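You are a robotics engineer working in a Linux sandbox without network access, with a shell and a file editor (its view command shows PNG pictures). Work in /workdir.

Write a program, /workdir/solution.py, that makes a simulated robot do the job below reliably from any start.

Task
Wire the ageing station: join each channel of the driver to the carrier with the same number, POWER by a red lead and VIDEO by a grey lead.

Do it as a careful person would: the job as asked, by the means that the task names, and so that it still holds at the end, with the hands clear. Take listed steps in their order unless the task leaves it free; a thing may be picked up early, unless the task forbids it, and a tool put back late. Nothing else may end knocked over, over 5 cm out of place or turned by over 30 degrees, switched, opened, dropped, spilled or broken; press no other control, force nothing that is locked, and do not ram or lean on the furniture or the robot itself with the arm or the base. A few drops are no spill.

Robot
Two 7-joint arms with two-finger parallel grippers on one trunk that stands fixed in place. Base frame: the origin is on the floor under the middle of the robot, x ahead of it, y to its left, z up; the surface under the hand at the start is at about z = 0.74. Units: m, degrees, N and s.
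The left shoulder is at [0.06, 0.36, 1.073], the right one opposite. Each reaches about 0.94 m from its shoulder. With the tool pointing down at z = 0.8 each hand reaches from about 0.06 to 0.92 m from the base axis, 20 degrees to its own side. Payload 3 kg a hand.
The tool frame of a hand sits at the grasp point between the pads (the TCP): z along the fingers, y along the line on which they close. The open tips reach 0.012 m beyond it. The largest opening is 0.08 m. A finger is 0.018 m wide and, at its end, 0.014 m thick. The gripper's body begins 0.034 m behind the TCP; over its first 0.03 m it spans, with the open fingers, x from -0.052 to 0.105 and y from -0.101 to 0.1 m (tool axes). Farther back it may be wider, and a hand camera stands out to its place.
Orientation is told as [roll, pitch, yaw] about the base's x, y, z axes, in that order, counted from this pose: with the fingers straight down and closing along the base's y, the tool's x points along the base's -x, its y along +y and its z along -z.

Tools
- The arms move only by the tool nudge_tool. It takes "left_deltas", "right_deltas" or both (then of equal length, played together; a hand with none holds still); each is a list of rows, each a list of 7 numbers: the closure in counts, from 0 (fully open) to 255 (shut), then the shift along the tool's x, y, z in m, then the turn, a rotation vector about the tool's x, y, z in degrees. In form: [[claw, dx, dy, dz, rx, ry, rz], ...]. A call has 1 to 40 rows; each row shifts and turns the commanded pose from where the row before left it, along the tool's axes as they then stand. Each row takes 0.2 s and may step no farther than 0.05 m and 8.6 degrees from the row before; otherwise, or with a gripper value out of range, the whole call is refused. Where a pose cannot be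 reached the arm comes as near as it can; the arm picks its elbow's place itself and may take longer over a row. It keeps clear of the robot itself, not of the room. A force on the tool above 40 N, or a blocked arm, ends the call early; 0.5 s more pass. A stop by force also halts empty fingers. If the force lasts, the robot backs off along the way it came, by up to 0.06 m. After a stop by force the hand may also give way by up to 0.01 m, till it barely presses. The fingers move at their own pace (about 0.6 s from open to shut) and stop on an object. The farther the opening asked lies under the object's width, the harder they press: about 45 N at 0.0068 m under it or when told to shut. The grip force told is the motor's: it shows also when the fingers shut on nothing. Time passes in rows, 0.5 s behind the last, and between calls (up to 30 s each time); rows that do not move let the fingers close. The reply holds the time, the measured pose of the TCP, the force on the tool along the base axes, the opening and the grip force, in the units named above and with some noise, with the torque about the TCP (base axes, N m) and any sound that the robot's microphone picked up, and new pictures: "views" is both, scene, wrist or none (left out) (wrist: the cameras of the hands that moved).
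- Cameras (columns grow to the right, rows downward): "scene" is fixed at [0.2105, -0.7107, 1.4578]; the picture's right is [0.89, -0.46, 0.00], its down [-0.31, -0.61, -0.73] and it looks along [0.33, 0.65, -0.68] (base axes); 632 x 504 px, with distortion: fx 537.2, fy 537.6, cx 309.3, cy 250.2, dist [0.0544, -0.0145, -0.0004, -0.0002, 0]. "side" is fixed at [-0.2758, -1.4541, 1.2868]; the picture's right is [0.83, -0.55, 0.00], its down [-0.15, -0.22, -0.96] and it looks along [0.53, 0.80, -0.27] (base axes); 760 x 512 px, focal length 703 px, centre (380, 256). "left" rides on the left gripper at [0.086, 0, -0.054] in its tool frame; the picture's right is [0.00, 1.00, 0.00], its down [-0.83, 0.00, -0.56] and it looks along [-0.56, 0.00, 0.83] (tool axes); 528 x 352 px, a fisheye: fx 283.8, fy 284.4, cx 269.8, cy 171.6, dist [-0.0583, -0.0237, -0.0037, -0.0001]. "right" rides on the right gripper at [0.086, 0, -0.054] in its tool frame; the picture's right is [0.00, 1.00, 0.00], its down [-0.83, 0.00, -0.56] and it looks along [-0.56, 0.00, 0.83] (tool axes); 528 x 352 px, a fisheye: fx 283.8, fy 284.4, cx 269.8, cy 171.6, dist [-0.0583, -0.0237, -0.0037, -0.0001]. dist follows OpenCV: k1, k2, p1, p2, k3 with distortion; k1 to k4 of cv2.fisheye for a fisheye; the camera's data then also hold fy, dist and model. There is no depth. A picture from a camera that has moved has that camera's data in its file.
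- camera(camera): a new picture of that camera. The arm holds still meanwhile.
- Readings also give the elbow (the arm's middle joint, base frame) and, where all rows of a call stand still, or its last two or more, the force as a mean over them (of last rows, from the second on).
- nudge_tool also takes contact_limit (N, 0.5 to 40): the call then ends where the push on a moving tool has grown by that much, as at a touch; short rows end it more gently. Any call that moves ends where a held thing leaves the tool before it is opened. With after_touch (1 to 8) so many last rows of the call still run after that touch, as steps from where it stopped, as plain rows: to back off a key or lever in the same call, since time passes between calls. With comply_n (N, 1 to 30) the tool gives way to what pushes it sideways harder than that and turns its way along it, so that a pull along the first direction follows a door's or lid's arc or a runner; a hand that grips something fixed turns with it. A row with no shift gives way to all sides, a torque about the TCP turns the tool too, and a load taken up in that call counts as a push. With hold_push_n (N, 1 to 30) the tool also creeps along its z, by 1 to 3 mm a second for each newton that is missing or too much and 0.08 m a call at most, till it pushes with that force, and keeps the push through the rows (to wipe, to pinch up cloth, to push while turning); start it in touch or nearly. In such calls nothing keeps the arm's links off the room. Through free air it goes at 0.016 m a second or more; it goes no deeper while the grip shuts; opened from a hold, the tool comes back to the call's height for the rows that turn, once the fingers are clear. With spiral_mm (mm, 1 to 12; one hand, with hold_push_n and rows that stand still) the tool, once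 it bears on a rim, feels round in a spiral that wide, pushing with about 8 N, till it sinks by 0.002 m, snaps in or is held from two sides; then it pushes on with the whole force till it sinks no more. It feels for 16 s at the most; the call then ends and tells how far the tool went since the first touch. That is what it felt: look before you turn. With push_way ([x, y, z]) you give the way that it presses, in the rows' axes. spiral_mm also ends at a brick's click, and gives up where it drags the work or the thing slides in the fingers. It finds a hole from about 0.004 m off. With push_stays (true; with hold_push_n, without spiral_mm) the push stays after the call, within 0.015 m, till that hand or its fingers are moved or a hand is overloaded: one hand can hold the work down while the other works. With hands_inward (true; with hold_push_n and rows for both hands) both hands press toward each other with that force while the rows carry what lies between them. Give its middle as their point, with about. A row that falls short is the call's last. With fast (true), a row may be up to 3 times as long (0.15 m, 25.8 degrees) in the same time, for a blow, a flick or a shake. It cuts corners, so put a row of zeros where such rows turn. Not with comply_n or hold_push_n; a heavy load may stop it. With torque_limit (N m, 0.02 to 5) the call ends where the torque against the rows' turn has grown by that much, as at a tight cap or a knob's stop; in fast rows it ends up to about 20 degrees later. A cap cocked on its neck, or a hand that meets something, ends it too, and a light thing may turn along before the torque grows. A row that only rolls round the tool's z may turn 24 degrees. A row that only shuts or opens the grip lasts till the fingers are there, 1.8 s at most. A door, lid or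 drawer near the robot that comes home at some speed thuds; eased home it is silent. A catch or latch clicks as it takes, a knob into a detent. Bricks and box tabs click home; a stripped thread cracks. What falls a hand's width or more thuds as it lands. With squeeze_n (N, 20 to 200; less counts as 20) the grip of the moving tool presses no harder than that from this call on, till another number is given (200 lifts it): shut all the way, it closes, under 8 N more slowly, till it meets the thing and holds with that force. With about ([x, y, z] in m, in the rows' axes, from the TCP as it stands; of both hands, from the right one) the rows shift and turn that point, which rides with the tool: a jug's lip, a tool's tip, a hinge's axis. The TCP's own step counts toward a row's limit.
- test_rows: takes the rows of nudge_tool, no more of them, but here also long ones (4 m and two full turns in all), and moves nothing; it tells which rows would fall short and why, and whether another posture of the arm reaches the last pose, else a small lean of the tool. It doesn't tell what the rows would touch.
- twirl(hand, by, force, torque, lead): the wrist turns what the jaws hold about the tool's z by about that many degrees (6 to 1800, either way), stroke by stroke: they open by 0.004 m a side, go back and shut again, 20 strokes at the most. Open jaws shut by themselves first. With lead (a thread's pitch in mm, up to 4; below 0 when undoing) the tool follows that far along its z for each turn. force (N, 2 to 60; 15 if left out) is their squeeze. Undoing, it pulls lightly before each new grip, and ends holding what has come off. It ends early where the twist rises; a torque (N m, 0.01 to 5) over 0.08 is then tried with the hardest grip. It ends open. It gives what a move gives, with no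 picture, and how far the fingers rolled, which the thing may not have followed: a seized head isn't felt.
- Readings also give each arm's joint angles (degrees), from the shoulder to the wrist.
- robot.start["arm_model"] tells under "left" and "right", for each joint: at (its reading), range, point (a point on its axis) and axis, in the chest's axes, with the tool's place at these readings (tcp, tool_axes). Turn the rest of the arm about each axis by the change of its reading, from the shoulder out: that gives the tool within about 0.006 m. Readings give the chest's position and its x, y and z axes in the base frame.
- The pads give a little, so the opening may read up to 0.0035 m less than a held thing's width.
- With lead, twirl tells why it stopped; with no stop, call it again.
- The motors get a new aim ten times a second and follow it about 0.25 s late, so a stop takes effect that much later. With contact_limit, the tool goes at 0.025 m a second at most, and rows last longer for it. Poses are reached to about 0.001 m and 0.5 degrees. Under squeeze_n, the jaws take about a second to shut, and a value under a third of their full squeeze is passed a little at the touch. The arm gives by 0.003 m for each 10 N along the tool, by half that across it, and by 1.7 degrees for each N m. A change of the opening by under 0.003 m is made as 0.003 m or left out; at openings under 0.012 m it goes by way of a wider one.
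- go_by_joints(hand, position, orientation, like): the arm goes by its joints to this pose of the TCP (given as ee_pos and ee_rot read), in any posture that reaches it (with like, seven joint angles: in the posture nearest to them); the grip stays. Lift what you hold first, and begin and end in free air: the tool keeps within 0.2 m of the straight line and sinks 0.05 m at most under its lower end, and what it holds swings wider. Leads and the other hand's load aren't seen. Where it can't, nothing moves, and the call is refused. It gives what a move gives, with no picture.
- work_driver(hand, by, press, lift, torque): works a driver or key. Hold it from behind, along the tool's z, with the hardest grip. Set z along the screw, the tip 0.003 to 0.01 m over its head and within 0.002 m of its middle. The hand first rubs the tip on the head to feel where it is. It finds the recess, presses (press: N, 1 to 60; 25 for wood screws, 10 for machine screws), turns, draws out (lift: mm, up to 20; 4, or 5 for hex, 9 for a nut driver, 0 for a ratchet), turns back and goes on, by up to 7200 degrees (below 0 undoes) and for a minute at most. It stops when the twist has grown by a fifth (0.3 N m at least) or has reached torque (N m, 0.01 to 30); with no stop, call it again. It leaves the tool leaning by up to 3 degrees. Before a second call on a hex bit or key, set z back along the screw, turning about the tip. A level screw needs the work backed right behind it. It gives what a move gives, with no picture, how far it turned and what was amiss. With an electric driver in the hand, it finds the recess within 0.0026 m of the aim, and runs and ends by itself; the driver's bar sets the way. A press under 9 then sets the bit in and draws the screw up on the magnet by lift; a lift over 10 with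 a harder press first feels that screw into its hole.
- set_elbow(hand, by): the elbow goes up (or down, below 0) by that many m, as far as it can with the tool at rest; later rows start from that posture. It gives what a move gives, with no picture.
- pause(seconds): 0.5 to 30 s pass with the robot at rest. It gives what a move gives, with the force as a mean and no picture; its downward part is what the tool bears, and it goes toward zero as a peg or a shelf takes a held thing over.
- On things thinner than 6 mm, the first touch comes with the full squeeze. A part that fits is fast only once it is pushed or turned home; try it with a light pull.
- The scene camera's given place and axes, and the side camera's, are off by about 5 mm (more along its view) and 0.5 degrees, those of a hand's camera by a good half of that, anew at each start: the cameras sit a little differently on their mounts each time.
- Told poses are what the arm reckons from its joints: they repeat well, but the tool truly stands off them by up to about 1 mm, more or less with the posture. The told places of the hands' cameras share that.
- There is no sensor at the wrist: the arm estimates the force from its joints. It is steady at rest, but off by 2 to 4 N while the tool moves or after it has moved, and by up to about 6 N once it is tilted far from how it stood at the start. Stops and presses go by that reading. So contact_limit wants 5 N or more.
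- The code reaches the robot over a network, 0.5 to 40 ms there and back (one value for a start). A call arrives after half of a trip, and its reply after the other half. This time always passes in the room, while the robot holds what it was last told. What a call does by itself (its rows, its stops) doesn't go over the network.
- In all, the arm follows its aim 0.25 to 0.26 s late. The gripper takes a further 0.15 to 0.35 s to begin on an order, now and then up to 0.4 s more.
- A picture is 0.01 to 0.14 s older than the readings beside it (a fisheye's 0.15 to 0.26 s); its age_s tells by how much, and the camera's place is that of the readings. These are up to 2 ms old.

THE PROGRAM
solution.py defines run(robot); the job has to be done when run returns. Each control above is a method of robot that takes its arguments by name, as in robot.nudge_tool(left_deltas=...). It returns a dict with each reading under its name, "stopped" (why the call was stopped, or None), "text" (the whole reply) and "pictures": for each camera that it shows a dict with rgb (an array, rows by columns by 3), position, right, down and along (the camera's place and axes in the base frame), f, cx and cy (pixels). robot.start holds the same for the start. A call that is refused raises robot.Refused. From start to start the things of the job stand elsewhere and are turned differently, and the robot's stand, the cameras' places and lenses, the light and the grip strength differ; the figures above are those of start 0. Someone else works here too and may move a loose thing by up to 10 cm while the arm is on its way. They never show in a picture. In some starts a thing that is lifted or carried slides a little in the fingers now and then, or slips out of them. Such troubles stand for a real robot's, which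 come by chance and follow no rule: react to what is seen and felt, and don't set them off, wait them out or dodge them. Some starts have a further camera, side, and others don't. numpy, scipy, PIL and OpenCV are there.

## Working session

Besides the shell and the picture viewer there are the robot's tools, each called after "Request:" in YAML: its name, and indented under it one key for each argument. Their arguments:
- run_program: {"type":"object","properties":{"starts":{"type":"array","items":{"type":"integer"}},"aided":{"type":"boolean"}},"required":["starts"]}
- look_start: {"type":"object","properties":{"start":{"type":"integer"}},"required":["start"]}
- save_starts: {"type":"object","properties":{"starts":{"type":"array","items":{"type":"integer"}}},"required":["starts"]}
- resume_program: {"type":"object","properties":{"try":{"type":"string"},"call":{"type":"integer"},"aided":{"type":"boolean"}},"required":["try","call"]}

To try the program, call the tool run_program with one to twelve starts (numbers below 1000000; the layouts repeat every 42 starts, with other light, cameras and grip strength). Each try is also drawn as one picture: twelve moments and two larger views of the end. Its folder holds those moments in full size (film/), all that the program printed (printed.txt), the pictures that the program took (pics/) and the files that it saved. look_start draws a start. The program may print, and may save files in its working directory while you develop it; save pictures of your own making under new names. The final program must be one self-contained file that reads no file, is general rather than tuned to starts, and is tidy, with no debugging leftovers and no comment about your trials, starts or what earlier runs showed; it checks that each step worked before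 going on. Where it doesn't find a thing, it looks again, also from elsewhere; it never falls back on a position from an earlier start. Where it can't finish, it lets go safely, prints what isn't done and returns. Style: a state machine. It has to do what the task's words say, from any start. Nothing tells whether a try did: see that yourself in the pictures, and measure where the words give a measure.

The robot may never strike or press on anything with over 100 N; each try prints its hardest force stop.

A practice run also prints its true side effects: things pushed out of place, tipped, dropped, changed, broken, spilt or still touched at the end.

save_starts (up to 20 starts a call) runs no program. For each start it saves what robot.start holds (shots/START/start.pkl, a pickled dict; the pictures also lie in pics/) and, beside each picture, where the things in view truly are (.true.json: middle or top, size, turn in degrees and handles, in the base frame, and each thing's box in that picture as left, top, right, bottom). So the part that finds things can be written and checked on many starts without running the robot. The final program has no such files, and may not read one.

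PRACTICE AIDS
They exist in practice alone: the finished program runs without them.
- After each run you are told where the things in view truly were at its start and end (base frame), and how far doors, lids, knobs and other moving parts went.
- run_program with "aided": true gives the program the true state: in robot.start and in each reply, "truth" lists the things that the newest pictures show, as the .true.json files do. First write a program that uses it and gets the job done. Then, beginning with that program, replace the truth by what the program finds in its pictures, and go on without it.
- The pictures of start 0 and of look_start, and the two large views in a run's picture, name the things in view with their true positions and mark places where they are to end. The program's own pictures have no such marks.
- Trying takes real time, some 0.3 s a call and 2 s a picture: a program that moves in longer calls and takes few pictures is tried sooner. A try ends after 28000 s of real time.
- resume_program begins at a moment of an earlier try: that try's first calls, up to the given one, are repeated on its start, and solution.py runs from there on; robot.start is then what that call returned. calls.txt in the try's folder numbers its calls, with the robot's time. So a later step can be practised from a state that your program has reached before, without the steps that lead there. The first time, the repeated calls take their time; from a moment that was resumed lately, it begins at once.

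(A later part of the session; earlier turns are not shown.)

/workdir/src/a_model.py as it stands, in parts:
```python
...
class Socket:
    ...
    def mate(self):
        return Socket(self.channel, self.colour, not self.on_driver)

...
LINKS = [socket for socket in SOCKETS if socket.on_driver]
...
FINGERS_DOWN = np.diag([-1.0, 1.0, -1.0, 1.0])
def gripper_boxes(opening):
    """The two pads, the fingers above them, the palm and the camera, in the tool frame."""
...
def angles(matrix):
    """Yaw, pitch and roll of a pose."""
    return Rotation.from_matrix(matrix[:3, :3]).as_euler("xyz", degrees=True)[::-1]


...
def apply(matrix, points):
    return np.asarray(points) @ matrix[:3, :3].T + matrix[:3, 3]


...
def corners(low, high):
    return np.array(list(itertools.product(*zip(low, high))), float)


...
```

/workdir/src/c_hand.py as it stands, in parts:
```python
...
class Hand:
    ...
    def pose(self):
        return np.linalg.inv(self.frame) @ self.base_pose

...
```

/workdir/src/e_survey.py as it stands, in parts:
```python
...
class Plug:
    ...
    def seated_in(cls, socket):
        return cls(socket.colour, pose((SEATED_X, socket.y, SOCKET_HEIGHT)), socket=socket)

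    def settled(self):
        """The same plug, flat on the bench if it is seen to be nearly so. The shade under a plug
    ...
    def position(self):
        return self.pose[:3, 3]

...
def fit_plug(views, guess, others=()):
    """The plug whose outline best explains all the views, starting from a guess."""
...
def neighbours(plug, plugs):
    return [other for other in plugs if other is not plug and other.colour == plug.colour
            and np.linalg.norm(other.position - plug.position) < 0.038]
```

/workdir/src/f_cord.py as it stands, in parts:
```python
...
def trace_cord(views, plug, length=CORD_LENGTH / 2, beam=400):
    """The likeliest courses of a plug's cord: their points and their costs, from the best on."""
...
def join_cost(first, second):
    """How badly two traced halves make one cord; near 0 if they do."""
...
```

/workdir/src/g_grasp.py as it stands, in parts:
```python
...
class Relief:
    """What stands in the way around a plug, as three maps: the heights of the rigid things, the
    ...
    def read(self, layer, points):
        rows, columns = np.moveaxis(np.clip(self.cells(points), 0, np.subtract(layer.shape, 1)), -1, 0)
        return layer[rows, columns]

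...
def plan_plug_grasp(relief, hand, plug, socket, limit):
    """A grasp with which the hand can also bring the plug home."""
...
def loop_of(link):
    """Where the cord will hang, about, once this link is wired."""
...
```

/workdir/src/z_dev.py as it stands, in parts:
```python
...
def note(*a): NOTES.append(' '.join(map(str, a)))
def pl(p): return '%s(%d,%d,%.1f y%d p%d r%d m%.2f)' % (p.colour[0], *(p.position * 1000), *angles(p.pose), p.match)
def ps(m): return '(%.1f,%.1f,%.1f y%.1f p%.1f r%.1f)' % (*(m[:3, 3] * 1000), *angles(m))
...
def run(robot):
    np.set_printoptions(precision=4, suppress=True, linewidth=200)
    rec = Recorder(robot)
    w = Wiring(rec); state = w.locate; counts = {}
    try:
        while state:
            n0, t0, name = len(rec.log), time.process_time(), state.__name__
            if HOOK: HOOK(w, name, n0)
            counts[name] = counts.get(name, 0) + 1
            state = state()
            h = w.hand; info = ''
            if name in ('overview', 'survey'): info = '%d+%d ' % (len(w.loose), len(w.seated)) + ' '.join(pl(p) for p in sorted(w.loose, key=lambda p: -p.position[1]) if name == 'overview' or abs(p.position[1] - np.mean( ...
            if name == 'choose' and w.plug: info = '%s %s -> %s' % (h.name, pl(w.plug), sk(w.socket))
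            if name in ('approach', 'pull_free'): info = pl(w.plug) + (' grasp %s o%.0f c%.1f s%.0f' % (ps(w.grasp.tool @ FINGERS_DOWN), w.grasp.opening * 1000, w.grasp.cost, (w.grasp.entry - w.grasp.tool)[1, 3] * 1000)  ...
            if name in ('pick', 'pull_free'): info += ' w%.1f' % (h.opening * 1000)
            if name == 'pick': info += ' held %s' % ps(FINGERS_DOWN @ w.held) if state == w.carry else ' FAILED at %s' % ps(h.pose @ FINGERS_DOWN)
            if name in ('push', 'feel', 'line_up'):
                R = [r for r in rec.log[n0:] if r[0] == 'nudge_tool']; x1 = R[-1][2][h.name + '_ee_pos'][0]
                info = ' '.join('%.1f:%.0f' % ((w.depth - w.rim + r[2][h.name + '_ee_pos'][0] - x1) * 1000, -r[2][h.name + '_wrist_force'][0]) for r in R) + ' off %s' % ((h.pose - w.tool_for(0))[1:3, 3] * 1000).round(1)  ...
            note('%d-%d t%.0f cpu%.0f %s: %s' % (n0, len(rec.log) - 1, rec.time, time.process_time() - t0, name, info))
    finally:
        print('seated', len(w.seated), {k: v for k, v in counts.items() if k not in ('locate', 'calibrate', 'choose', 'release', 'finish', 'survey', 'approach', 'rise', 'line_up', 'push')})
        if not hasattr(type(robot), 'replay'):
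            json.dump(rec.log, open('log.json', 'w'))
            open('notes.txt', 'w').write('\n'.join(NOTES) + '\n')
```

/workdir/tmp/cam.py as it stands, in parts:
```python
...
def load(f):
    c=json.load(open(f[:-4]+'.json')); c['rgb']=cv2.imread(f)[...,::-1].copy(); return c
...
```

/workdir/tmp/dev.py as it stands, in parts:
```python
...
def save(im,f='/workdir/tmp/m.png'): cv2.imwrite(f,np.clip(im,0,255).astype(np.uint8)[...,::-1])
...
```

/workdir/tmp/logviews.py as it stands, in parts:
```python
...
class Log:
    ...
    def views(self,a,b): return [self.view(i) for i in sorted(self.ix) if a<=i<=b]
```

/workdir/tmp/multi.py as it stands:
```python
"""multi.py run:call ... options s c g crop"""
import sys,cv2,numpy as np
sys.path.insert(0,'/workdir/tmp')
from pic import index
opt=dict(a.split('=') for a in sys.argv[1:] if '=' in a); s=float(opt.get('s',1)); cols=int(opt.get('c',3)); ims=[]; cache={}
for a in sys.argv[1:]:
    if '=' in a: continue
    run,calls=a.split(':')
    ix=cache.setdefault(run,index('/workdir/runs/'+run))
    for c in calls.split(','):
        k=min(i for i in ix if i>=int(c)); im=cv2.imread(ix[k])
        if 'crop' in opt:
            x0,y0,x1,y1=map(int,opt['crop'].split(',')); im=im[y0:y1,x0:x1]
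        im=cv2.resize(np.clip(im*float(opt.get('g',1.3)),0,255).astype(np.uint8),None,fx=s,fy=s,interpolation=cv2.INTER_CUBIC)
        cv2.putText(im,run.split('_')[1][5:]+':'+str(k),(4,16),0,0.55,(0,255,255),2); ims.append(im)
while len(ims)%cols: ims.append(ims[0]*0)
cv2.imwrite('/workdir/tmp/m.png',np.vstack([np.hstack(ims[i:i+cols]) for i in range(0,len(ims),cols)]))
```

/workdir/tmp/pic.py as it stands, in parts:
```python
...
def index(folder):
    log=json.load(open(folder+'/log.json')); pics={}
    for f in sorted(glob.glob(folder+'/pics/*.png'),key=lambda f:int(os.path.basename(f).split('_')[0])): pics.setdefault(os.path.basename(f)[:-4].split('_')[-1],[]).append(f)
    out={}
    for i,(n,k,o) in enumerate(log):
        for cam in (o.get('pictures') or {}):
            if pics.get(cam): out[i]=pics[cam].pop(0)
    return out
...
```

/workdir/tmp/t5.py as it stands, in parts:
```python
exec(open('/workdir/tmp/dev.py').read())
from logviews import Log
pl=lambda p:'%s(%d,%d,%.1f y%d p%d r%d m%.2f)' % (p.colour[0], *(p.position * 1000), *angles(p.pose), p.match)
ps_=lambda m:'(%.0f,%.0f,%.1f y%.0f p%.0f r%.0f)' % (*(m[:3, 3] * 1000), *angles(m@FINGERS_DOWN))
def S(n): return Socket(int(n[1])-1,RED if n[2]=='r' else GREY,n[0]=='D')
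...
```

```bash
cd /workdir; cat > tmp/cases.py <<'E'
"""Collect each approach of logged tries: the survey's and the approach's views, the plug, the seated sockets."""
exec(open('/workdir/tmp/dev.py').read())
from logviews import Log
import re
def S(n): return Socket(int(n[1])-1,RED if n[2]=='r' else GREY,n[0]=='D')
pl=lambda p:'%s(%d,%d,%.1f y%d p%d r%d m%.2f)' % (p.colour[0], *(p.position * 1000), *angles(p.pose), p.match)
ps_=lambda m:'(%.0f,%.0f,%.1f y%.0f p%.0f r%.0f)' % (*(m[:3, 3] * 1000), *angles(m@FINGERS_DOWN))
def parse_plugs(t): return [Plug(RED if c=='r' else GREY,pose(np.array([x,y,z],float)/1e3,float(a),float(b),float(r)),float(m)) for c,x,y,z,a,b,r,m in re.findall(r'([rg])\((-?\d+),(-?\d+),(-?[\d.]+) y(-?\d+) p(-?\d+) r(-?\d+) m(-?[\d.]+)\)',t)]
def approaches(run):
    seated=[];out=[]
    for l in open(f'/workdir/runs/{run}/notes.txt'):
        m=re.match(r'(\d+)-(\d+) t\d+ cpu\d+ (\w+): (.*)',l)
        if not m: continue
        a,b,name,t=int(m[1]),int(m[2]),m[3],m[4]
        if name=='survey': first,loose=a,parse_plugs(t)
        if name=='choose' and '->' in t: sock=t.split()[-1]
        if name=='release': seated=seated+[sock]
        if name=='approach': out.append(dict(run=run,a=first,b=b,plug=parse_plugs(t)[0],loose=loose,sock=S(sock),seated=[S(n) for n in seated],text=t))
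        if name in('pick','pull_free'): out[-1]['result']=name+t[-60:]*('FAILED' in t)
    return out
_logs={}
def views_of(c):
    if c['run'] not in _logs: _logs.clear(); _logs[c['run']]=Log('/workdir/runs/'+c['run'],globals())
    return _logs[c['run']].views(c['a'],c['b'])
def case(run,call): return [c for c in approaches(run) if c['b']>=call][0]
def setup(c):
    vs=views_of(c); others=[q for q in c['loose'] if q.colour!=c['plug'].colour or np.linalg.norm(q.position-c['plug'].position)>0.007]
    p=fit_plug(vs,c['plug'],neighbours(c['plug'],others)); return vs,p,others
def draw(relief,plug,g,extra=None,half=45,s=4):
    im=np.dstack([np.clip(relief.low/0.012,0,1)*255,relief.high*200,np.clip(relief.rigid/0.05,0,1)*200]).astype(np.uint8)
    im=cv2.resize(im,None,fx=s,fy=s,interpolation=0)
    px=lambda p:np.int32(((p[...,:2]-relief.corner)/0.002+0.5)[...,::-1]*s)
    for c,h in plug.parts: cv2.polylines(im,[px(apply(plug.pose,corners(np.subtract(c,h),np.add(c,h))[[0,2,6,4]]))],True,(255,255,255),1)
    for gg,col in ((g,(255,255,0)),(extra,(255,0,255))):
      if gg:
        for T in (gg.tool,gg.entry):
            for lo,hi in gripper_boxes(gg.opening)[:2]: cv2.polylines(im,[px(apply(T,corners(lo,hi)[[1,3,7,5]]))],True,col,2 if T is gg.tool else 1)
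    x,y=px(plug.position); im=np.pad(im,((half*s,)*2,(half*s,)*2,(0,0)))
    return im[y:y+2*half*s,x:x+2*half*s]
E
cat > tmp/t6.py <<'E'
exec(open('/workdir/tmp/cases.py').read())
out=[]
for run,call in (('014_start3',176),('014_start3',378),('014_start4',208),('014_start4',225),('014_start5',130),('014_start11',132),('014_start11',635),('014_start0',699),('014_start0',347),('014_start0',365),('014_start2',359),('014_start7',204)):
    c=case(run,call); vs,p,others=setup(c); t=time.time()
    R=Relief(vs,p,others,c['seated']); g=plan_plug_grasp(R,vs[0].hand,p.settled(),c['sock'],15)
    print(run,call,pl(p),'%.1fs'%(time.time()-t),g and 'c%.1f %s sweep %.0f'%(g.cost,ps_(g.tool),np.linalg.norm((g.entry-g.tool)[:2,3])*1e3))
    out.append(draw(R,p,g))
save(np.vstack([np.hstack(out[i:i+4]) for i in (0,4,8)]))
E
python tmp/t6.py
```

```text
014_start3 176 r(-88,-35,6.2 y13 p-2 r-4 m0.81) 0.8s c1.3 (-90,-36,14.0 y14 p0 r0) sweep 30
014_start3 378 g(-70,-316,7.7 y-21 p-4 r-4 m0.71) 1.0s c2.5 (-72,-315,14.0 y-21 p0 r0) sweep 60
014_start4 208 r(-113,-59,6.2 y-22 p-1 r-1 m0.80) 0.9s c1.9 (-116,-59,14.0 y-22 p0 r0) sweep 20
014_start4 225 r(-109,-66,6.2 y-38 p0 r-3 m0.79) 0.8s c3.0 (-111,-65,14.0 y-38 p0 r0) sweep 50
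014_start5 130 r(-129,-202,7.1 y11 p-2 r5 m0.80) 0.8s c3.1 (-132,-201,17.0 y11 p0 r3) sweep 30
014_start11 132 r(-148,145,7.4 y18 p-6 r-1 m0.78) 0.8s c2.8 (-150,145,17.0 y19 p0 r-3) sweep 15
014_start11 635 g(-132,197,6.1 y-52 p0 r0 m0.77) 0.8s c1.6 (-133,199,14.0 y-53 p0 r0) sweep 30
014_start0 699 r(-84,-40,6.6 y54 p4 r-7 m0.77) 1.9s c4.1 (-88,-41,13.8 y46 p0 r0) sweep 60
014_start0 347 r(-140,223,6.7 y58 p0 r-4 m0.81) 1.3s None
014_start0 365 r(-141,223,7.1 y58 p0 r-4 m0.81) 1.3s None
014_start2 359 g(-67,-165,7.7 y0 p-3 r-6 m0.67) 0.8s c1.2 (-69,-166,14.0 y-0 p0 r0) sweep 40
014_start7 204 g(-84,68,6.9 y0 p-2 r2 m0.71) 0.8s c0.9 (-87,69,14.0 y0 p0 r0) sweep 30
```

View /workdir/tmp/m.png

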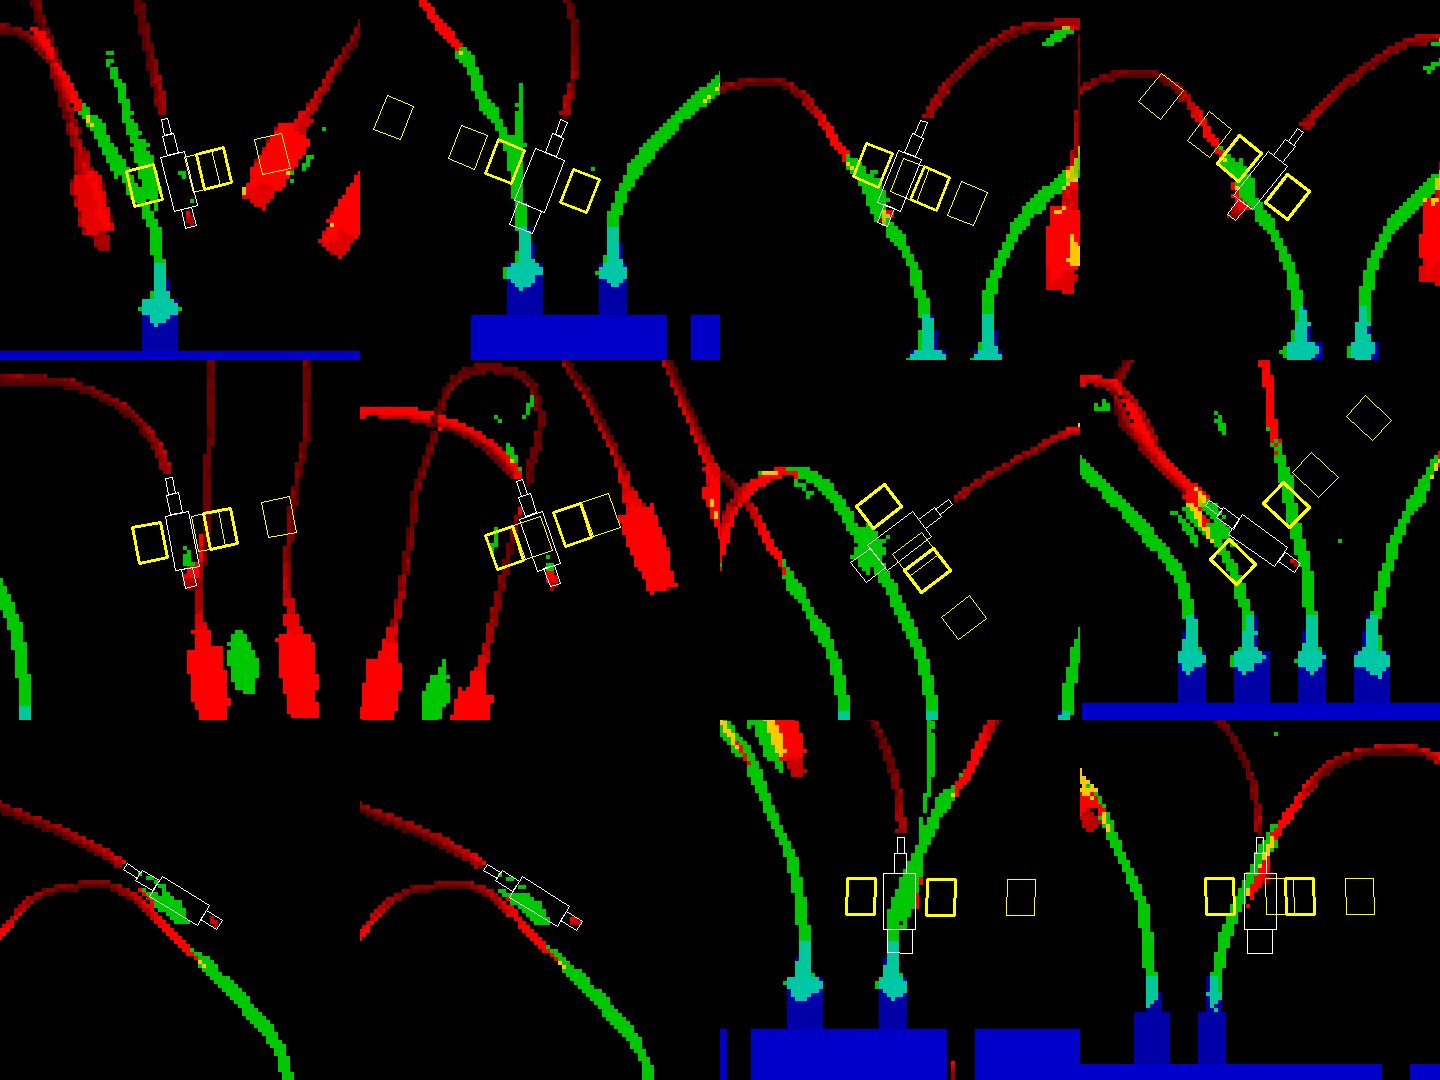

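```bash
cd /workdir; cat > tmp/t7.py <<'E'
exec(open('/workdir/tmp/cases.py').read())
sk=lambda s:('D' if s.on_driver else 'C') + str(s.channel + 1) + s.colour[0]
for run in sys.argv[1:]:
    cs=approaches(run); print(run)
    firsts={}
    for c in cs: firsts.setdefault(c['sock'],[]).append(c)
    done=set()
    for s,l in firsts.items():
        if s.mate in done or s.mate not in firsts: done.add(s); continue
        done.add(s); c=l[-1]; d=firsts[s.mate][0]; p=c['plug']
        if s.mate in c['seated']: continue
        q=sorted([q for q in c['loose'] if q.colour==p.colour and np.linalg.norm(q.position-p.position)>0.008],key=lambda q:np.linalg.norm(q.position-p.position))
        if not q: continue
        q=q[0]; r=d['plug']; side=np.sign(p.position[1]-q.position[1])
        sw=lambda c:(re.findall(r' c([\d.]+) s(-?\d+)',c['text']) or [('no','')])[0]
        print(' %s n%d first(%4d,%4d y%4d) %-9s out %4d fwd %4d | second(%4d,%4d) moved fwd %4d toward %4d turn %4d -> gap to socket %4d %-9s n%d'%(sk(s),len(l),*p.position[:2]*1e3,p.heading,'/'.join(sw(l[0])),side*(s.y-p.position[1])*1e3,(-0.014-p.position[0])*1e3,*q.position[:2]*1e3,(r.position-q.position)[0]*1e3,side*(r.position-q.position)[1]*1e3,side*(r.heading-q.heading),side*(s.y-r.position[1])*1e3,'/'.join(sw(d)),len(firsts[s.mate])))
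E
python tmp/t7.py 014_start0 014_start1 014_start2 014_start3 014_start4 014_start5 014_start7 014_start11
```

```text
014_start0
 C3g n1 first( -53,-169 y -15) 0.0/-0    out   44 fwd   39 | second( -47,-129) moved fwd    0 toward   -1 turn    7 -> gap to socket   86 0.0/-0    n1
 C1g n1 first( -49, 240 y  -5) 0.1/5     out   39 fwd   35 | second( -52, 194) moved fwd    0 toward    0 turn   -1 -> gap to socket   85 0.0/-0    n1
 D1r n1 first(-144, 108 y -23) 0.0/-0    out    3 fwd  129 | second(-153, 225) moved fwd   12 toward    2 turn  -69 -> gap to socket  118 no/       n3
 C4r n1 first(-109,-272 y  29) 0.0/0     out    7 fwd   95 | second(-120,-233) moved fwd    0 toward    0 turn    0 -> gap to socket   46 0.6/-0    n1
 D2g n1 first( -52,  18 y  14) 0.0/-0    out    2 fwd   38 | second( -64,  63) moved fwd   -1 toward    0 turn    2 -> gap to socket   48 2.6/-19   n1
 D3r n1 first(-114, -36 y  25) 5.1/18    out   20 fwd  100 | second( -86, -41) moved fwd    1 toward    1 turn    8 -> gap to socket   25 4.1/41    n10
014_start1
 C3g n1 first( -67,-194 y   5) 0.0/-0    out   19 fwd   53 | second( -71,-149) moved fwd   -1 toward   -1 turn   -1 -> gap to socket   66 0.0/-0    n1
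 D3r n1 first( -71, -25 y -22) 0.3/9     out   10 fwd   56 | second( -89, -68) moved fwd    0 toward    0 turn    1 -> gap to socket   53 3.0/-39   n1
 D2g n1 first(-123,  23 y -24) 0.0/-0    out    8 fwd  109 | second(-107,  63) moved fwd    4 toward    1 turn  -23 -> gap to socket   47 0.0/-0    n1
 C2r n1 first( -74, 168 y  11) 1.4/25    out   45 fwd   60 | second( -65, 122) moved fwd    2 toward    4 turn  -23 -> gap to socket   88 0.3/-10   n1
 C1g n1 first( -97, 279 y  35) 0.0/0     out    0 fwd   83 | second( -70, 241) moved fwd    1 toward    2 turn  -13 -> gap to socket   36 0.0/-0    n1
 D1r n1 first( -55, 362 y  25) 0.5/0     out  257 fwd   41 | second( -74, 404) moved fwd    3 toward   36 turn  -44 -> gap to socket  263 1.1/0     n1
 C4r n1 first(-120,-274 y  -6) 0.0/0     out    5 fwd  106 | second(-115,-229) moved fwd    8 toward   -8 turn  -45 -> gap to socket   58 1.3/-11   n1
 C4g n1 first( -96,-366 y   8) 0.0/0     out  -41 fwd   82 | second(-104,-321) moved fwd    2 toward   -6 turn   25 -> gap to socket    9 0.6/19    n1
014_start2
 C2r n1 first(-132, 160 y -27) 0.0/-0    out   53 fwd  118 | second(-154, 120) moved fwd    8 toward    0 turn  -31 -> gap to socket   94 1.6/-0    n1
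 D2g n1 first( -69,  33 y -20) 0.8/-23   out   18 fwd   55 | second( -53,  76) moved fwd    1 toward    2 turn  -11 -> gap to socket   59 0.7/20    n1
 D3r n1 first(-115, -10 y   9) 0.9/-25   out   -4 fwd  101 | second(-107, -55) moved fwd   10 toward   -6 turn  -24 -> gap to socket   47 0.0/-0    n1
 C3g n1 first( -67,-212 y   0) 0.0/-0    out    2 fwd   53 | second( -66,-166) moved fwd   -1 toward   -1 turn    0 -> gap to socket   48 1.2/40    n1
 C4r n1 first(-139,-268 y  18) 0.0/0     out   11 fwd  125 | second(-154,-224) moved fwd    7 toward   -7 turn  -46 -> gap to socket   62 0.0/0     n1
 D4g n1 first(-101,-348 y  -7) 0.0/0     out  243 fwd   87 | second(-107,-395) moved fwd    8 toward   26 turn  -73 -> gap to socket  264 0.6/0     n1
 C1g n1 first( -97, 282 y -19) 2.9/0     out   -2 fwd   83 | second(-109, 234) moved fwd    0 toward    0 turn   -2 -> gap to socket   45 0.0/-0    n1
 D1r n1 first( -62, 322 y  20) 0.0/0     out  217 fwd   48 | second( -80, 365) moved fwd    3 toward   11 turn  -51 -> gap to socket  249 0.8/0     n1
014_start3
 C3g n1 first(-118,-176 y   5) 0.0/-0    out   38 fwd  104 | second(-123,-131) moved fwd    6 toward   -1 turn  -36 -> gap to socket   83 1.2/-11   n1
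 D3r n2 first( -88, -37 y   4) 1.3/29    out   22 fwd   74 | second( -77, -79) moved fwd    2 toward    2 turn  -15 -> gap to socket   62 0.6/-15   n1
 C4r n1 first( -77,-273 y   0) 1.0/0     out    6 fwd   63 | second( -78,-227) moved fwd    0 toward    0 turn    0 -> gap to socket   52 1.3/-15   n1
 C4g n1 first( -54,-365 y  21) 0.0/0     out  -40 fwd   40 | second( -71,-322) moved fwd    0 toward   -6 turn   42 -> gap to socket    8 2.5/-51   n8
 D2g n1 first(-101,  15 y -31) 0.0/-0    out    0 fwd   87 | second( -76,  53) moved fwd    2 toward    2 turn  -18 -> gap to socket   36 0.0/-0    n1
 C2r n1 first( -71, 168 y -26) 1.1/31    out   45 fwd   56 | second( -90, 126) moved fwd   -2 toward    1 turn   -3 -> gap to socket   87 1.5/-22   n1
 C1g n2 first(-147, 319 y -13) no/       out  -39 fwd  132 | second(-122, 227) moved fwd    2 toward   -1 turn  -15 -> gap to socket   53 0.0/-0    n1
 D1r n1 first( -43, 356 y  29) 1.6/0     out  251 fwd   28 | second( -64, 396) moved fwd    1 toward   27 turn  -39 -> gap to socket  264 1.1/0     n1
014_start4
 C3g n1 first( -64,-156 y -24) 0.6/-18   out   57 fwd   50 | second( -44,-114) moved fwd    1 toward    5 turn  -33 -> gap to socket   94 0.0/-0    n1
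 D3r n1 first(-102, -14 y -14) 0.0/-0    out    0 fwd   88 | second(-114, -58) moved fwd    1 toward    0 turn   -7 -> gap to socket   44 1.9/19    n4
 D2g n1 first( -86,  24 y  -6) 0.0/-0    out    9 fwd   72 | second( -80,  69) moved fwd    1 toward    2 turn   -9 -> gap to socket   52 0.0/-0    n1
 D2r n1 first( -84, 104 y  -1) 0.7/-0    out   59 fwd   70 | second( -82, 150) moved fwd    3 toward    0 turn  -20 -> gap to socket  105 1.2/38    n1
 C4r n1 first(-181,-242 y -14) 0.0/-0    out   37 fwd  166 | second(-168,-197) moved fwd   15 toward   -5 turn  -82 -> gap to socket   87 0.0/0     n1
 D4g n1 first( -95,-342 y -17) 0.0/0     out  237 fwd   81 | second(-108,-386) moved fwd    5 toward   18 turn  -59 -> gap to socket  263 0.0/0     n1
 C1g n1 first(-136, 257 y   7) 1.2/0     out   22 fwd  122 | second(-129, 210) moved fwd   13 toward    3 turn  -49 -> gap to socket   66 0.3/-0    n1
 D1r n2 first( -57, 326 y  29) 0.5/0     out  221 fwd   43 | second( -78, 358) moved fwd    0 toward    6 turn  -18 -> gap to socket  247 0.8/0     n1
014_start5
 C4r n1 first(-122,-248 y   9) 0.0/-0    out   31 fwd  108 | second(-129,-202) moved fwd    0 toward    0 turn   -1 -> gap to socket   77 3.1/29    n2
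 C3g n1 first( -61,-188 y   2) 0.0/-0    out   25 fwd   47 | second( -68,-144) moved fwd    0 toward    0 turn   -1 -> gap to socket   70 0.0/-0    n1
 D3r n1 first(-140, -11 y  18) 0.0/-0    out   -4 fwd  126 | second(-125, -55) moved fwd   11 toward   -9 turn  -54 -> gap to socket   49 1.2/12    n1
 D4g n1 first(-127,-329 y  24) 0.3/9     out  224 fwd  113 | second(-107,-370) moved fwd    9 toward   15 turn  -95 -> gap to socket  250 0.8/0     n1
 D2g n1 first( -51,  52 y  -3) 0.0/-0    out   37 fwd   37 | second( -47,  97) moved fwd    0 toward   -1 turn    0 -> gap to socket   83 0.2/-0    n1
 D2r n1 first(-118, 103 y  13) 5.2/-19   out   57 fwd  104 | second(-128, 143) moved fwd    6 toward    4 turn  -29 -> gap to socket   93 no/       n3
 C1g n1 first( -72, 203 y  32) 1.2/34    out   76 fwd   57 | second( -54, 158) moved fwd    5 toward    4 turn  -60 -> gap to socket  117 no/       n2
 C1r n1 first(-213, 334 y  14) 0.0/0     out  -10 fwd  198 | second(-200, 289) moved fwd   22 toward  -26 turn  -86 -> gap to socket   62 0.0/0     n1
014_start7
 C2r n1 first( -52, 165 y -16) 0.0/-0    out   48 fwd   38 | second( -66, 120) moved fwd    1 toward    0 turn   -1 -> gap to socket   94 0.5/-0    n1
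 D2g n1 first( -95,  24 y -11) 1.4/-10   out    9 fwd   81 | second( -86,  69) moved fwd    1 toward    1 turn  -11 -> gap to socket   53 0.9/30    n1
 C1g n1 first(-184, 242 y  26) 0.2/4     out   37 fwd  169 | second(-163, 200) moved fwd   22 toward   -7 turn  -83 -> gap to socket   86 1.4/-25   n1
 C3g n1 first(-133,-169 y   9) 0.0/-0    out   44 fwd  119 | second(-143,-124) moved fwd    7 toward    2 turn  -38 -> gap to socket   88 1.2/-10   n1
 D3r n1 first(-140, -30 y  38) 0.5/-0    out   15 fwd  126 | second(-111, -67) moved fwd   10 toward    0 turn  -57 -> gap to socket   52 3.1/-48   n1
 D1r n1 first( -59, 348 y -23) 0.0/0     out  243 fwd   45 | second( -41, 390) moved fwd    0 toward   34 turn  -82 -> gap to socket  251 1.6/0     n1
 C4r n1 first(-104,-278 y   5) 0.0/0     out    1 fwd   90 | second(-108,-233) moved fwd    2 toward    1 turn  -12 -> gap to socket   45 1.0/-9    n1
 C4g n1 first(-185,-341 y  -9) 0.0/0     out  -17 fwd  170 | second(-177,-294) moved fwd   20 toward  -22 turn  -72 -> gap to socket   52 0.0/0     n1
014_start11
 D2r n1 first(-140,  94 y  -4) 2.8/-30   out   49 fwd  126 | second(-136, 138) moved fwd  -11 toward   -6 turn   -5 -> gap to socket   99 2.7/14    n2
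 C3g n1 first(-128,-170 y -31) 0.0/-0    out   43 fwd  114 | second(-104,-131) moved fwd    0 toward   -2 turn    3 -> gap to socket   84 0.0/-0    n1
 D4r n1 first(-189, -92 y -12) 1.3/10    out   17 fwd  175 | second(-110,-104) moved fwd   28 toward  -36 turn  -42 -> gap to socket   65 0.0/-0    n1
 D4g n1 first( -67,-341 y -29) 0.0/0     out  236 fwd   53 | second( -90,-381) moved fwd    4 toward   13 turn  -43 -> gap to socket  263 0.8/0     n1
 D3r n1 first( -92, -17 y  17) 0.1/5     out    2 fwd   78 | second( -77, -61) moved fwd    1 toward    1 turn   -9 -> gap to socket   45 no/       n2
 D2g n1 first( -73,  66 y -10) 1.5/-44   out   51 fwd   59 | second( -58, 110) moved fwd    0 toward   -1 turn    0 -> gap to socket   96 0.0/-0    n1
 C1g n1 first(-164, 240 y  21) 0.0/-0    out   39 fwd  150 | second(-149, 198) moved fwd   16 toward   -1 turn  -71 -> gap to socket   82 1.6/18    n2
 C1r n1 first(-181, 355 y  17) 0.0/0     out  -30 fwd  166 | second(-166, 310) moved fwd   19 toward  -49 turn  -75 -> gap to socket   64 0.0/0     n1
```

```bash
cd /workdir; cat > tmp/calls.py <<'E'
import json,sys,numpy as np
L=json.load(open(f'/workdir/runs/{sys.argv[1]}/log.json'))
for i in range(int(sys.argv[2]),int(sys.argv[3])+1):
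    n,k,o=L[i]
    if n!='nudge_tool': print(i,n,k); continue
    h='left' if 'left_deltas' in k else 'right'; R=np.array(k[h+'_deltas'])
    print(i,'t%.1f'%o['time'],h[0],'rows',len(R),'claw',int(R[0,0]),'sum',(R[:,1:4].sum(0)*1e3).round(1),{a:b for a,b in k.items() if 'deltas' not in a and a!='push_way'},'pos',np.round(np.array(o[h+'_ee_pos'])*1e3,1),'F',o[h+'_wrist_force'],'w%.1f'%(o[h+'_gripper_width']*1e3),'g%.0f'%o[h+'_finger_force'],(o['stopped'] or '')[:90].replace('stopped in ',''),o['text'][:60] if 'spiral_mm' not in k else '')
E
python tmp/calls.py 014_start1 741 752; python tmp/calls.py 014_start0 823 829; python tmp/calls.py 014_start4 712 728;  python tmp/calls.py 014_start3 236 249; python tmp/multi.py 014_start1:747,750 014_start4:714,717,725,729 014_start3:236,239,247 c=5 s=1.7 crop=185,200,355,352
```

```text
741 t1036.8 r rows 1 claw 172 sum [0.  0.4 0.7] {} pos [ 593.7 -365.4  814.9] F [-1.2, 1.5, -0.4] w25.9 g0  
742 t1037.5 r rows 1 claw 172 sum [ 0.  0. 15.] {} pos [ 592.9 -365.2  799.9] F [0.8, 2.1, -0.6] w25.9 g0  
743 t1040.2 r rows 11 claw 172 sum [ -1.4 -20.4  34.5] {'contact_limit': 10} pos [ 588.4 -385.7  766.1] F [2.6, 1.8, -2.5] w25.9 g0  
744 t1041.7 r rows 5 claw 172 sum [ 0.2  0.5 12.6] {'contact_limit': 8} pos [ 589.2 -386.   753.5] F [0.8, 1.7, 0.4] w25.9 g0  
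745 t1043.1 r rows 2 claw 255 sum [0. 0. 0.] {} pos [ 589.1 -386.4  753.6] F [-0.1, 2.8, -1.7] w15.1 g39 row 1 (right hand): the force on the tool passed its limit at 40 N (the reading 
746 pause {'seconds': 0.6}
747 camera {'camera': 'right'}
748 t1057.8 r rows 35 claw 255 sum [-25.9 211.9 -29.8] {'contact_limit': 13.0} pos [ 648.2 -175.3  783.4] F [-1.0, 4.3, 0.7] w15.1 g39  
749 pause {'seconds': 0.6}
750 camera {'camera': 'right'}
751 t1059.8 r rows 2 claw 255 sum [-7.4 -0.1  0.1] {'contact_limit': 12} pos [ 654.7 -175.5  783.5] F [-1.1, 3.3, -1.1] w15.1 g39  
752 t1060.7 r rows 2 claw 255 sum [-4.9  0.2 -0.1] {'contact_limit': 12} pos [ 659.5 -175.2  783.6] F [-0.6, 2.9, 0.1] w15.1 g39  
823 t1256.6 r rows 2 claw 175 sum [-2.8  3.3 -0.6] {} pos [527.  -92.5 820.3] F [1.0, -1.7, -0.5] w25.4 g0  
824 t1257.3 r rows 1 claw 175 sum [-0. -0. 15.] {} pos [527.5 -91.5 805.8] F [-0.3, 0.7, 0.8] w25.4 g0  
825 t1261.3 r rows 17 claw 175 sum [ -0.6 -50.6  34. ] {'contact_limit': 10} pos [ 568.9 -116.4  770.5] F [-6.5, 2.1, -0.1] w24.6 g0  
826 t1262.4 r rows 3 claw 175 sum [-0.5 -2.3  7.5] {'contact_limit': 8} pos [ 571.7 -117.2  764.7] F [-7.4, 2.6, 5.3] w24.6 g0  
827 t1263.7 r rows 2 claw 255 sum [0. 0. 0.] {} pos [ 574.1 -118.9  764.1] F [-1.0, -1.2, 3.0] w0.0 g35  
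828 t1264.6 r rows 2 claw 210 sum [0. 0. 0.] {} pos [ 571.2 -116.9  763.7] F [-2.4, -0.4, 2.4] w13.8 g0 row 1 (right hand): the force on the tool passed its limit at 40 N (the reading 
829 t1271.4 r rows 16 claw 210 sum [  -0.8   -0.3 -156.7] {'contact_limit': 11} pos [ 572.2 -117.2  920.8] F [-0.8, 0.5, -0.9] w14.0 g0  
712 t1055.4 l rows 2 claw 255 sum [ 0. -0.  0.] {} pos [682.4 204.7 753.2] F [0.6, -1.4, -1.0] w11.0 g42  
713 pause {'seconds': 0.6}
714 camera {'camera': 'left'}
715 t1069.7 l rows 33 claw 255 sum [  43.1 -209.3  -37.8] {'contact_limit': 13.0} pos [693.5 -15.6 784.7] F [-0.6, -2.3, -0.2] w11.0 g43  
716 pause {'seconds': 0.6}
717 camera {'camera': 'left'}
718 t1072.0 l rows 3 claw 255 sum [-11.5   0.8  -0.2] {'contact_limit': 12} pos [705.1 -14.4 786.1] F [0.3, -2.4, -0.3] w11.0 g44  
719 t1072.7 l rows 1 claw 255 sum [-3.5 -0.3  0.5] {'contact_limit': 12} pos [708.9 -14.4 786.7] F [1.2, -1.4, -0.3] w11.0 g43  
720 t1074.2 l rows 1 claw 255 sum [-2.2 -0.4  1. ] {'contact_limit': 12} pos [710.4 -14.9 786. ] F [1.7, -1.0, 0.4] w11.0 g43  
721 t1074.9 l rows 1 claw 255 sum [-2.  -0.   0.2] {} pos [712.7 -15.4 786.2] F [1.3, 0.3, 0.5] w11.0 g43  
722 t1075.7 l rows 1 claw 255 sum [-2.  -0.   0.2] {} pos [712.9 -15.5 785.9] F [-4.6, 0.4, 1.6] w11.0 g44  
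723 t1076.4 l rows 1 claw 255 sum [-2.  -0.   0.2] {} pos [713.1 -16.  785.9] F [-10.2, 0.9, 2.8] w11.0 g43  
724 pause {'seconds': 0.6}
725 camera {'camera': 'left'}
726 t1078.5 l rows 2 claw 255 sum [ 4.1 -1.3 -0.3] {} pos [713.  -15.8 786.7] F [0.3, -0.7, -0.4] w11.0 g44  
727 t1091.2 l rows 2 claw 255 sum [-0.  0.  0.] {'hold_push_n': 12, 'spiral_mm': 6} pos [713.  -10.5 797. ] F [-7.1, 0.0, -2.6] w11.0 g42  
728 pause {'seconds': 0.6}
236 camera {'camera': 'right'}
237 t338.0 r rows 21 claw 255 sum [-32.  -94.1 -28.3] {'contact_limit': 13.0} pos [ 696.7 -342.4  783.5] F [1.1, 1.6, -0.8] w11.0 g48  
238 pause {'seconds': 0.6}
239 camera {'camera': 'right'}
240 t340.2 r rows 3 claw 255 sum [-10.1   0.1   1.6] {'contact_limit': 12} pos [ 704.9 -341.7  782.6] F [-3.5, 2.6, 1.0] w11.0 g48  
241 t341.3 r rows 2 claw 255 sum [-6.1 -0.5  0.3] {'contact_limit': 12} pos [ 705.3 -341.2  782.5] F [1.5, 2.2, -0.6] w11.0 g48 row 2 (right hand): the force on the tool changed by as much as was asked; the  
242 t342.6 r rows 3 claw 255 sum [-8.2 -1.   0.2] {'contact_limit': 12} pos [ 708.3 -341.1  781.9] F [-0.4, 3.5, 0.5] w11.0 g48 row 3 (right hand): the force on the tool changed by as much as was asked; the  
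243 t343.3 r rows 1 claw 255 sum [-2. -0.  0.] {} pos [ 708.3 -341.2  782. ] F [-3.3, 4.7, 0.3] w11.0 g48  
244 t344.0 r rows 1 claw 255 sum [-2. -0.  0.] {} pos [ 708.4 -341.2  782.1] F [-9.2, 3.7, 2.2] w11.0 g48  
245 t344.8 r rows 1 claw 255 sum [-2. -0.  0.] {} pos [ 708.8 -341.1  781.7] F [-16.4, 4.4, 4.0] w11.0 g48  
246 pause {'seconds': 0.6}
247 camera {'camera': 'right'}
248 t346.8 r rows 2 claw 255 sum [5.5 0.  0.2] {} pos [ 708.8 -341.   781.8] F [0.5, 4.7, -1.0] w11.0 g48  
249 t356.4 r rows 2 claw 255 sum [ 0.  0. -0.] {'hold_push_n': 12, 'spiral_mm': 6} pos [ 713.  -338.9  786.3] F [1.6, 2.3, -0.8] w11.0 g48 row 2 (right hand): it sank and bears again, or is held from two sides; the com 
```

View /workdir/tmp/m.png

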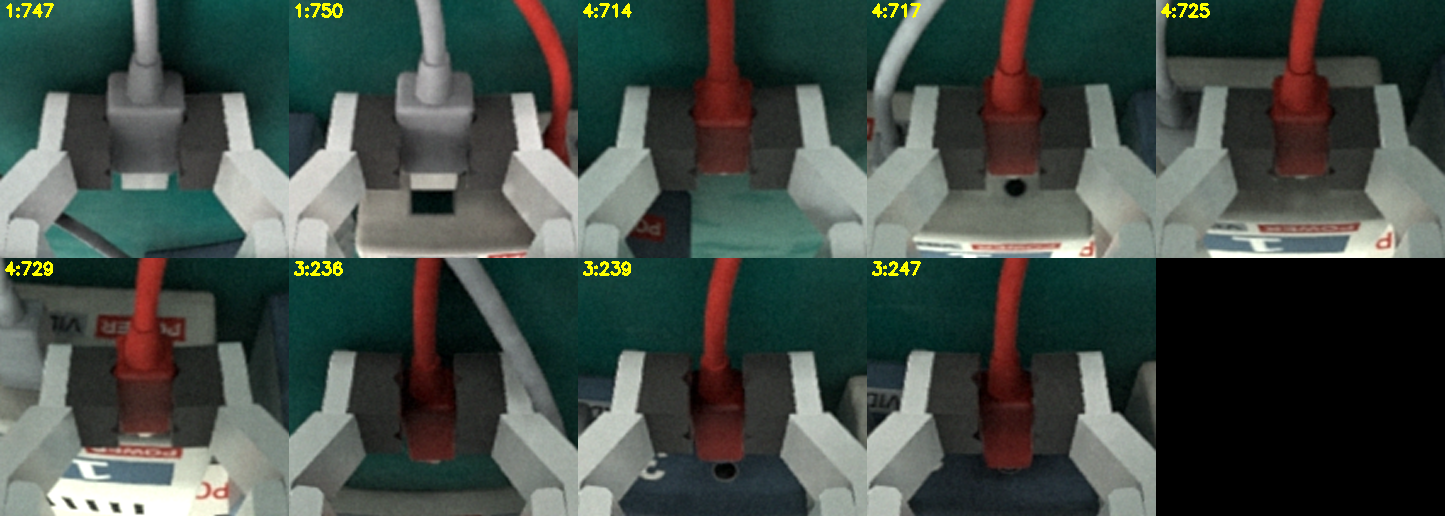

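```bash
cd /workdir; cat > tmp/forces.py <<'E'
import sys,re,json,numpy as np,glob
for f in sorted(glob.glob(f'/workdir/runs/{sys.argv[1]}_start*')):
    L=json.load(open(f+'/log.json')); P={'r':[],'g':[]}; G=[]; D={'r':[],'g':[]}
    for l in open(f+'/notes.txt'):
        if ' choose:' in l and '->' in l: c=l.strip()[-1]; h=l.split('choose: ')[1].split()[0]
        if ' push:' in l and 'SNAP' in l:
            v=np.array(re.findall(r'(-?[\d.]+):(-?\d+) ',l),float); P[c].append(v[:,1].max()); D[c].append(v[-1,0]); G.append(L[int(l.split()[0].split('-')[1])][2][h+'_finger_force'])
    print(f.split('/')[-1],'grip %.0f'%np.median(G),{c:sorted(map(int,v)) for c,v in P.items()},{c:(min(v),max(v)) for c,v in D.items() if v})
E
python tmp/forces.py 014 | sed 's/np.float64//g'
cat > tmp/t8.py <<'E'
exec(open('/workdir/tmp/cases.py').read())
import matplotlib
E
python -c "import matplotlib" 2>&1 | tail -1
cat > tmp/t8.py <<'E'
exec(open('/workdir/tmp/cases.py').read())
data=[]
for run in sorted(glob.glob('/workdir/runs/014_start*')):
    run=run.split('/')[-1]; got=set()
    for c in approaches(run):
        for link in LINKS:
            if link in c['seated'] and link.mate in c['seated'] and link not in got and abs((link.y+link.mate.y)/2-c['plug'].position[1])<0.09:
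                vs=views_of(c); a,b=(trace_cord(vs,Plug.seated_in(s)) for s in (link,link.mate))
                j=join_cost(a,b)
                if j<4: got.add(link); data.append((run,link.channel,link.colour,np.vstack([a[0][0],b[0][0][::-1]]),c['seated'].index(link)<c['seated'].index(link.mate)))
pickle.dump(data,open('/workdir/tmp/loops.pkl','wb')); print(len(data))
E
python tmp/t8.py
cat > tmp/t9.py <<'E'
exec(open('/workdir/tmp/dev.py').read())
data=pickle.load(open('/workdir/tmp/loops.pkl','rb')); im=np.zeros((900,1500,3),np.uint8)
for run,ch,col,P,dfirst in data:
    link=Socket(ch,col,True); sg=1 if ch<2 else -1; outer=ch in(0,3); y0=abs(link.y); ox=750*outer+60
    px=lambda P:np.int32(np.column_stack([ox+(sg*P[:,1]-y0)*2500,-P[:,0]*2500]))
    cv2.polylines(im,[px(P)],False,(255,80,80) if dfirst else (80,160,255),1,cv2.LINE_AA)
    cv2.polylines(im,[px(loop_of(link))],False,(255,255,0),1)
    cv2.polylines(im,[np.int32(np.column_stack([ox+np.arange(len(P))*10,880-P[:,2]*6000]))],False,(255,80,80) if col==RED else (200,200,200),1,cv2.LINE_AA)
for z in (0,0.012,0.024,0.036): cv2.line(im,(0,int(880-z*6000)),(1500,int(880-z*6000)),(0,90,0))
for x in (0.05,0.1,0.15,0.2): cv2.line(im,(0,int(x*2500)),(1500,int(x*2500)),(0,90,0))
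save(im)
E
python tmp/t9.py
```

```text
014_start0 grip 45 {'r': [10, 13, 14, 16, 17], 'g': [14, 16, 18, 20, 20, 20]} {'r': ((7.6), (8.6)), 'g': ((10.3), (11.9))}
014_start1 grip 39 {'r': [9, 12, 13, 14, 17, 18, 18], 'g': [14, 14, 16, 17, 18, 21, 21, 22]} {'r': ((6.5), (9.1)), 'g': ((9.3), (12.4))}
014_start11 grip 48 {'r': [12, 13, 15, 16, 16, 19, 20], 'g': [14, 14, 16, 17, 20, 22, 23, 26]} {'r': ((7.4), (8.4)), 'g': ((9.6), (11.5))}
014_start2 grip 44 {'r': [9, 12, 13, 14, 17, 19, 19, 21], 'g': [12, 13, 17, 20, 20, 22, 24, 26]} {'r': ((6.8), (9.0)), 'g': ((9.7), (12.2))}
014_start3 grip 48 {'r': [9, 9, 11, 11, 12, 20], 'g': [8, 11, 13, 17, 18, 21, 22, 25]} {'r': ((6.2), (9.5)), 'g': ((10.3), (12.1))}
014_start4 grip 43 {'r': [12, 13, 14, 14, 17, 17, 18, 19], 'g': [12, 16, 18, 18, 22, 24, 26, 26]} {'r': ((7.2), (9.0)), 'g': ((9.8), (12.8))}
014_start5 grip 42 {'r': [8, 10, 12, 13, 14, 14, 18, 24], 'g': [12, 12, 16, 17, 17, 18, 23, 23]} {'r': ((7.3), (10.4)), 'g': ((9.6), (11.9))}
014_start7 grip 38 {'r': [10, 14, 16, 17, 21, 24], 'g': [14, 16, 18, 18, 19, 21, 24, 34]} {'r': ((7.1), (9.3)), 'g': ((5.9), (12.0))}
ModuleNotFoundError: No module named 'matplotlib'
23
```

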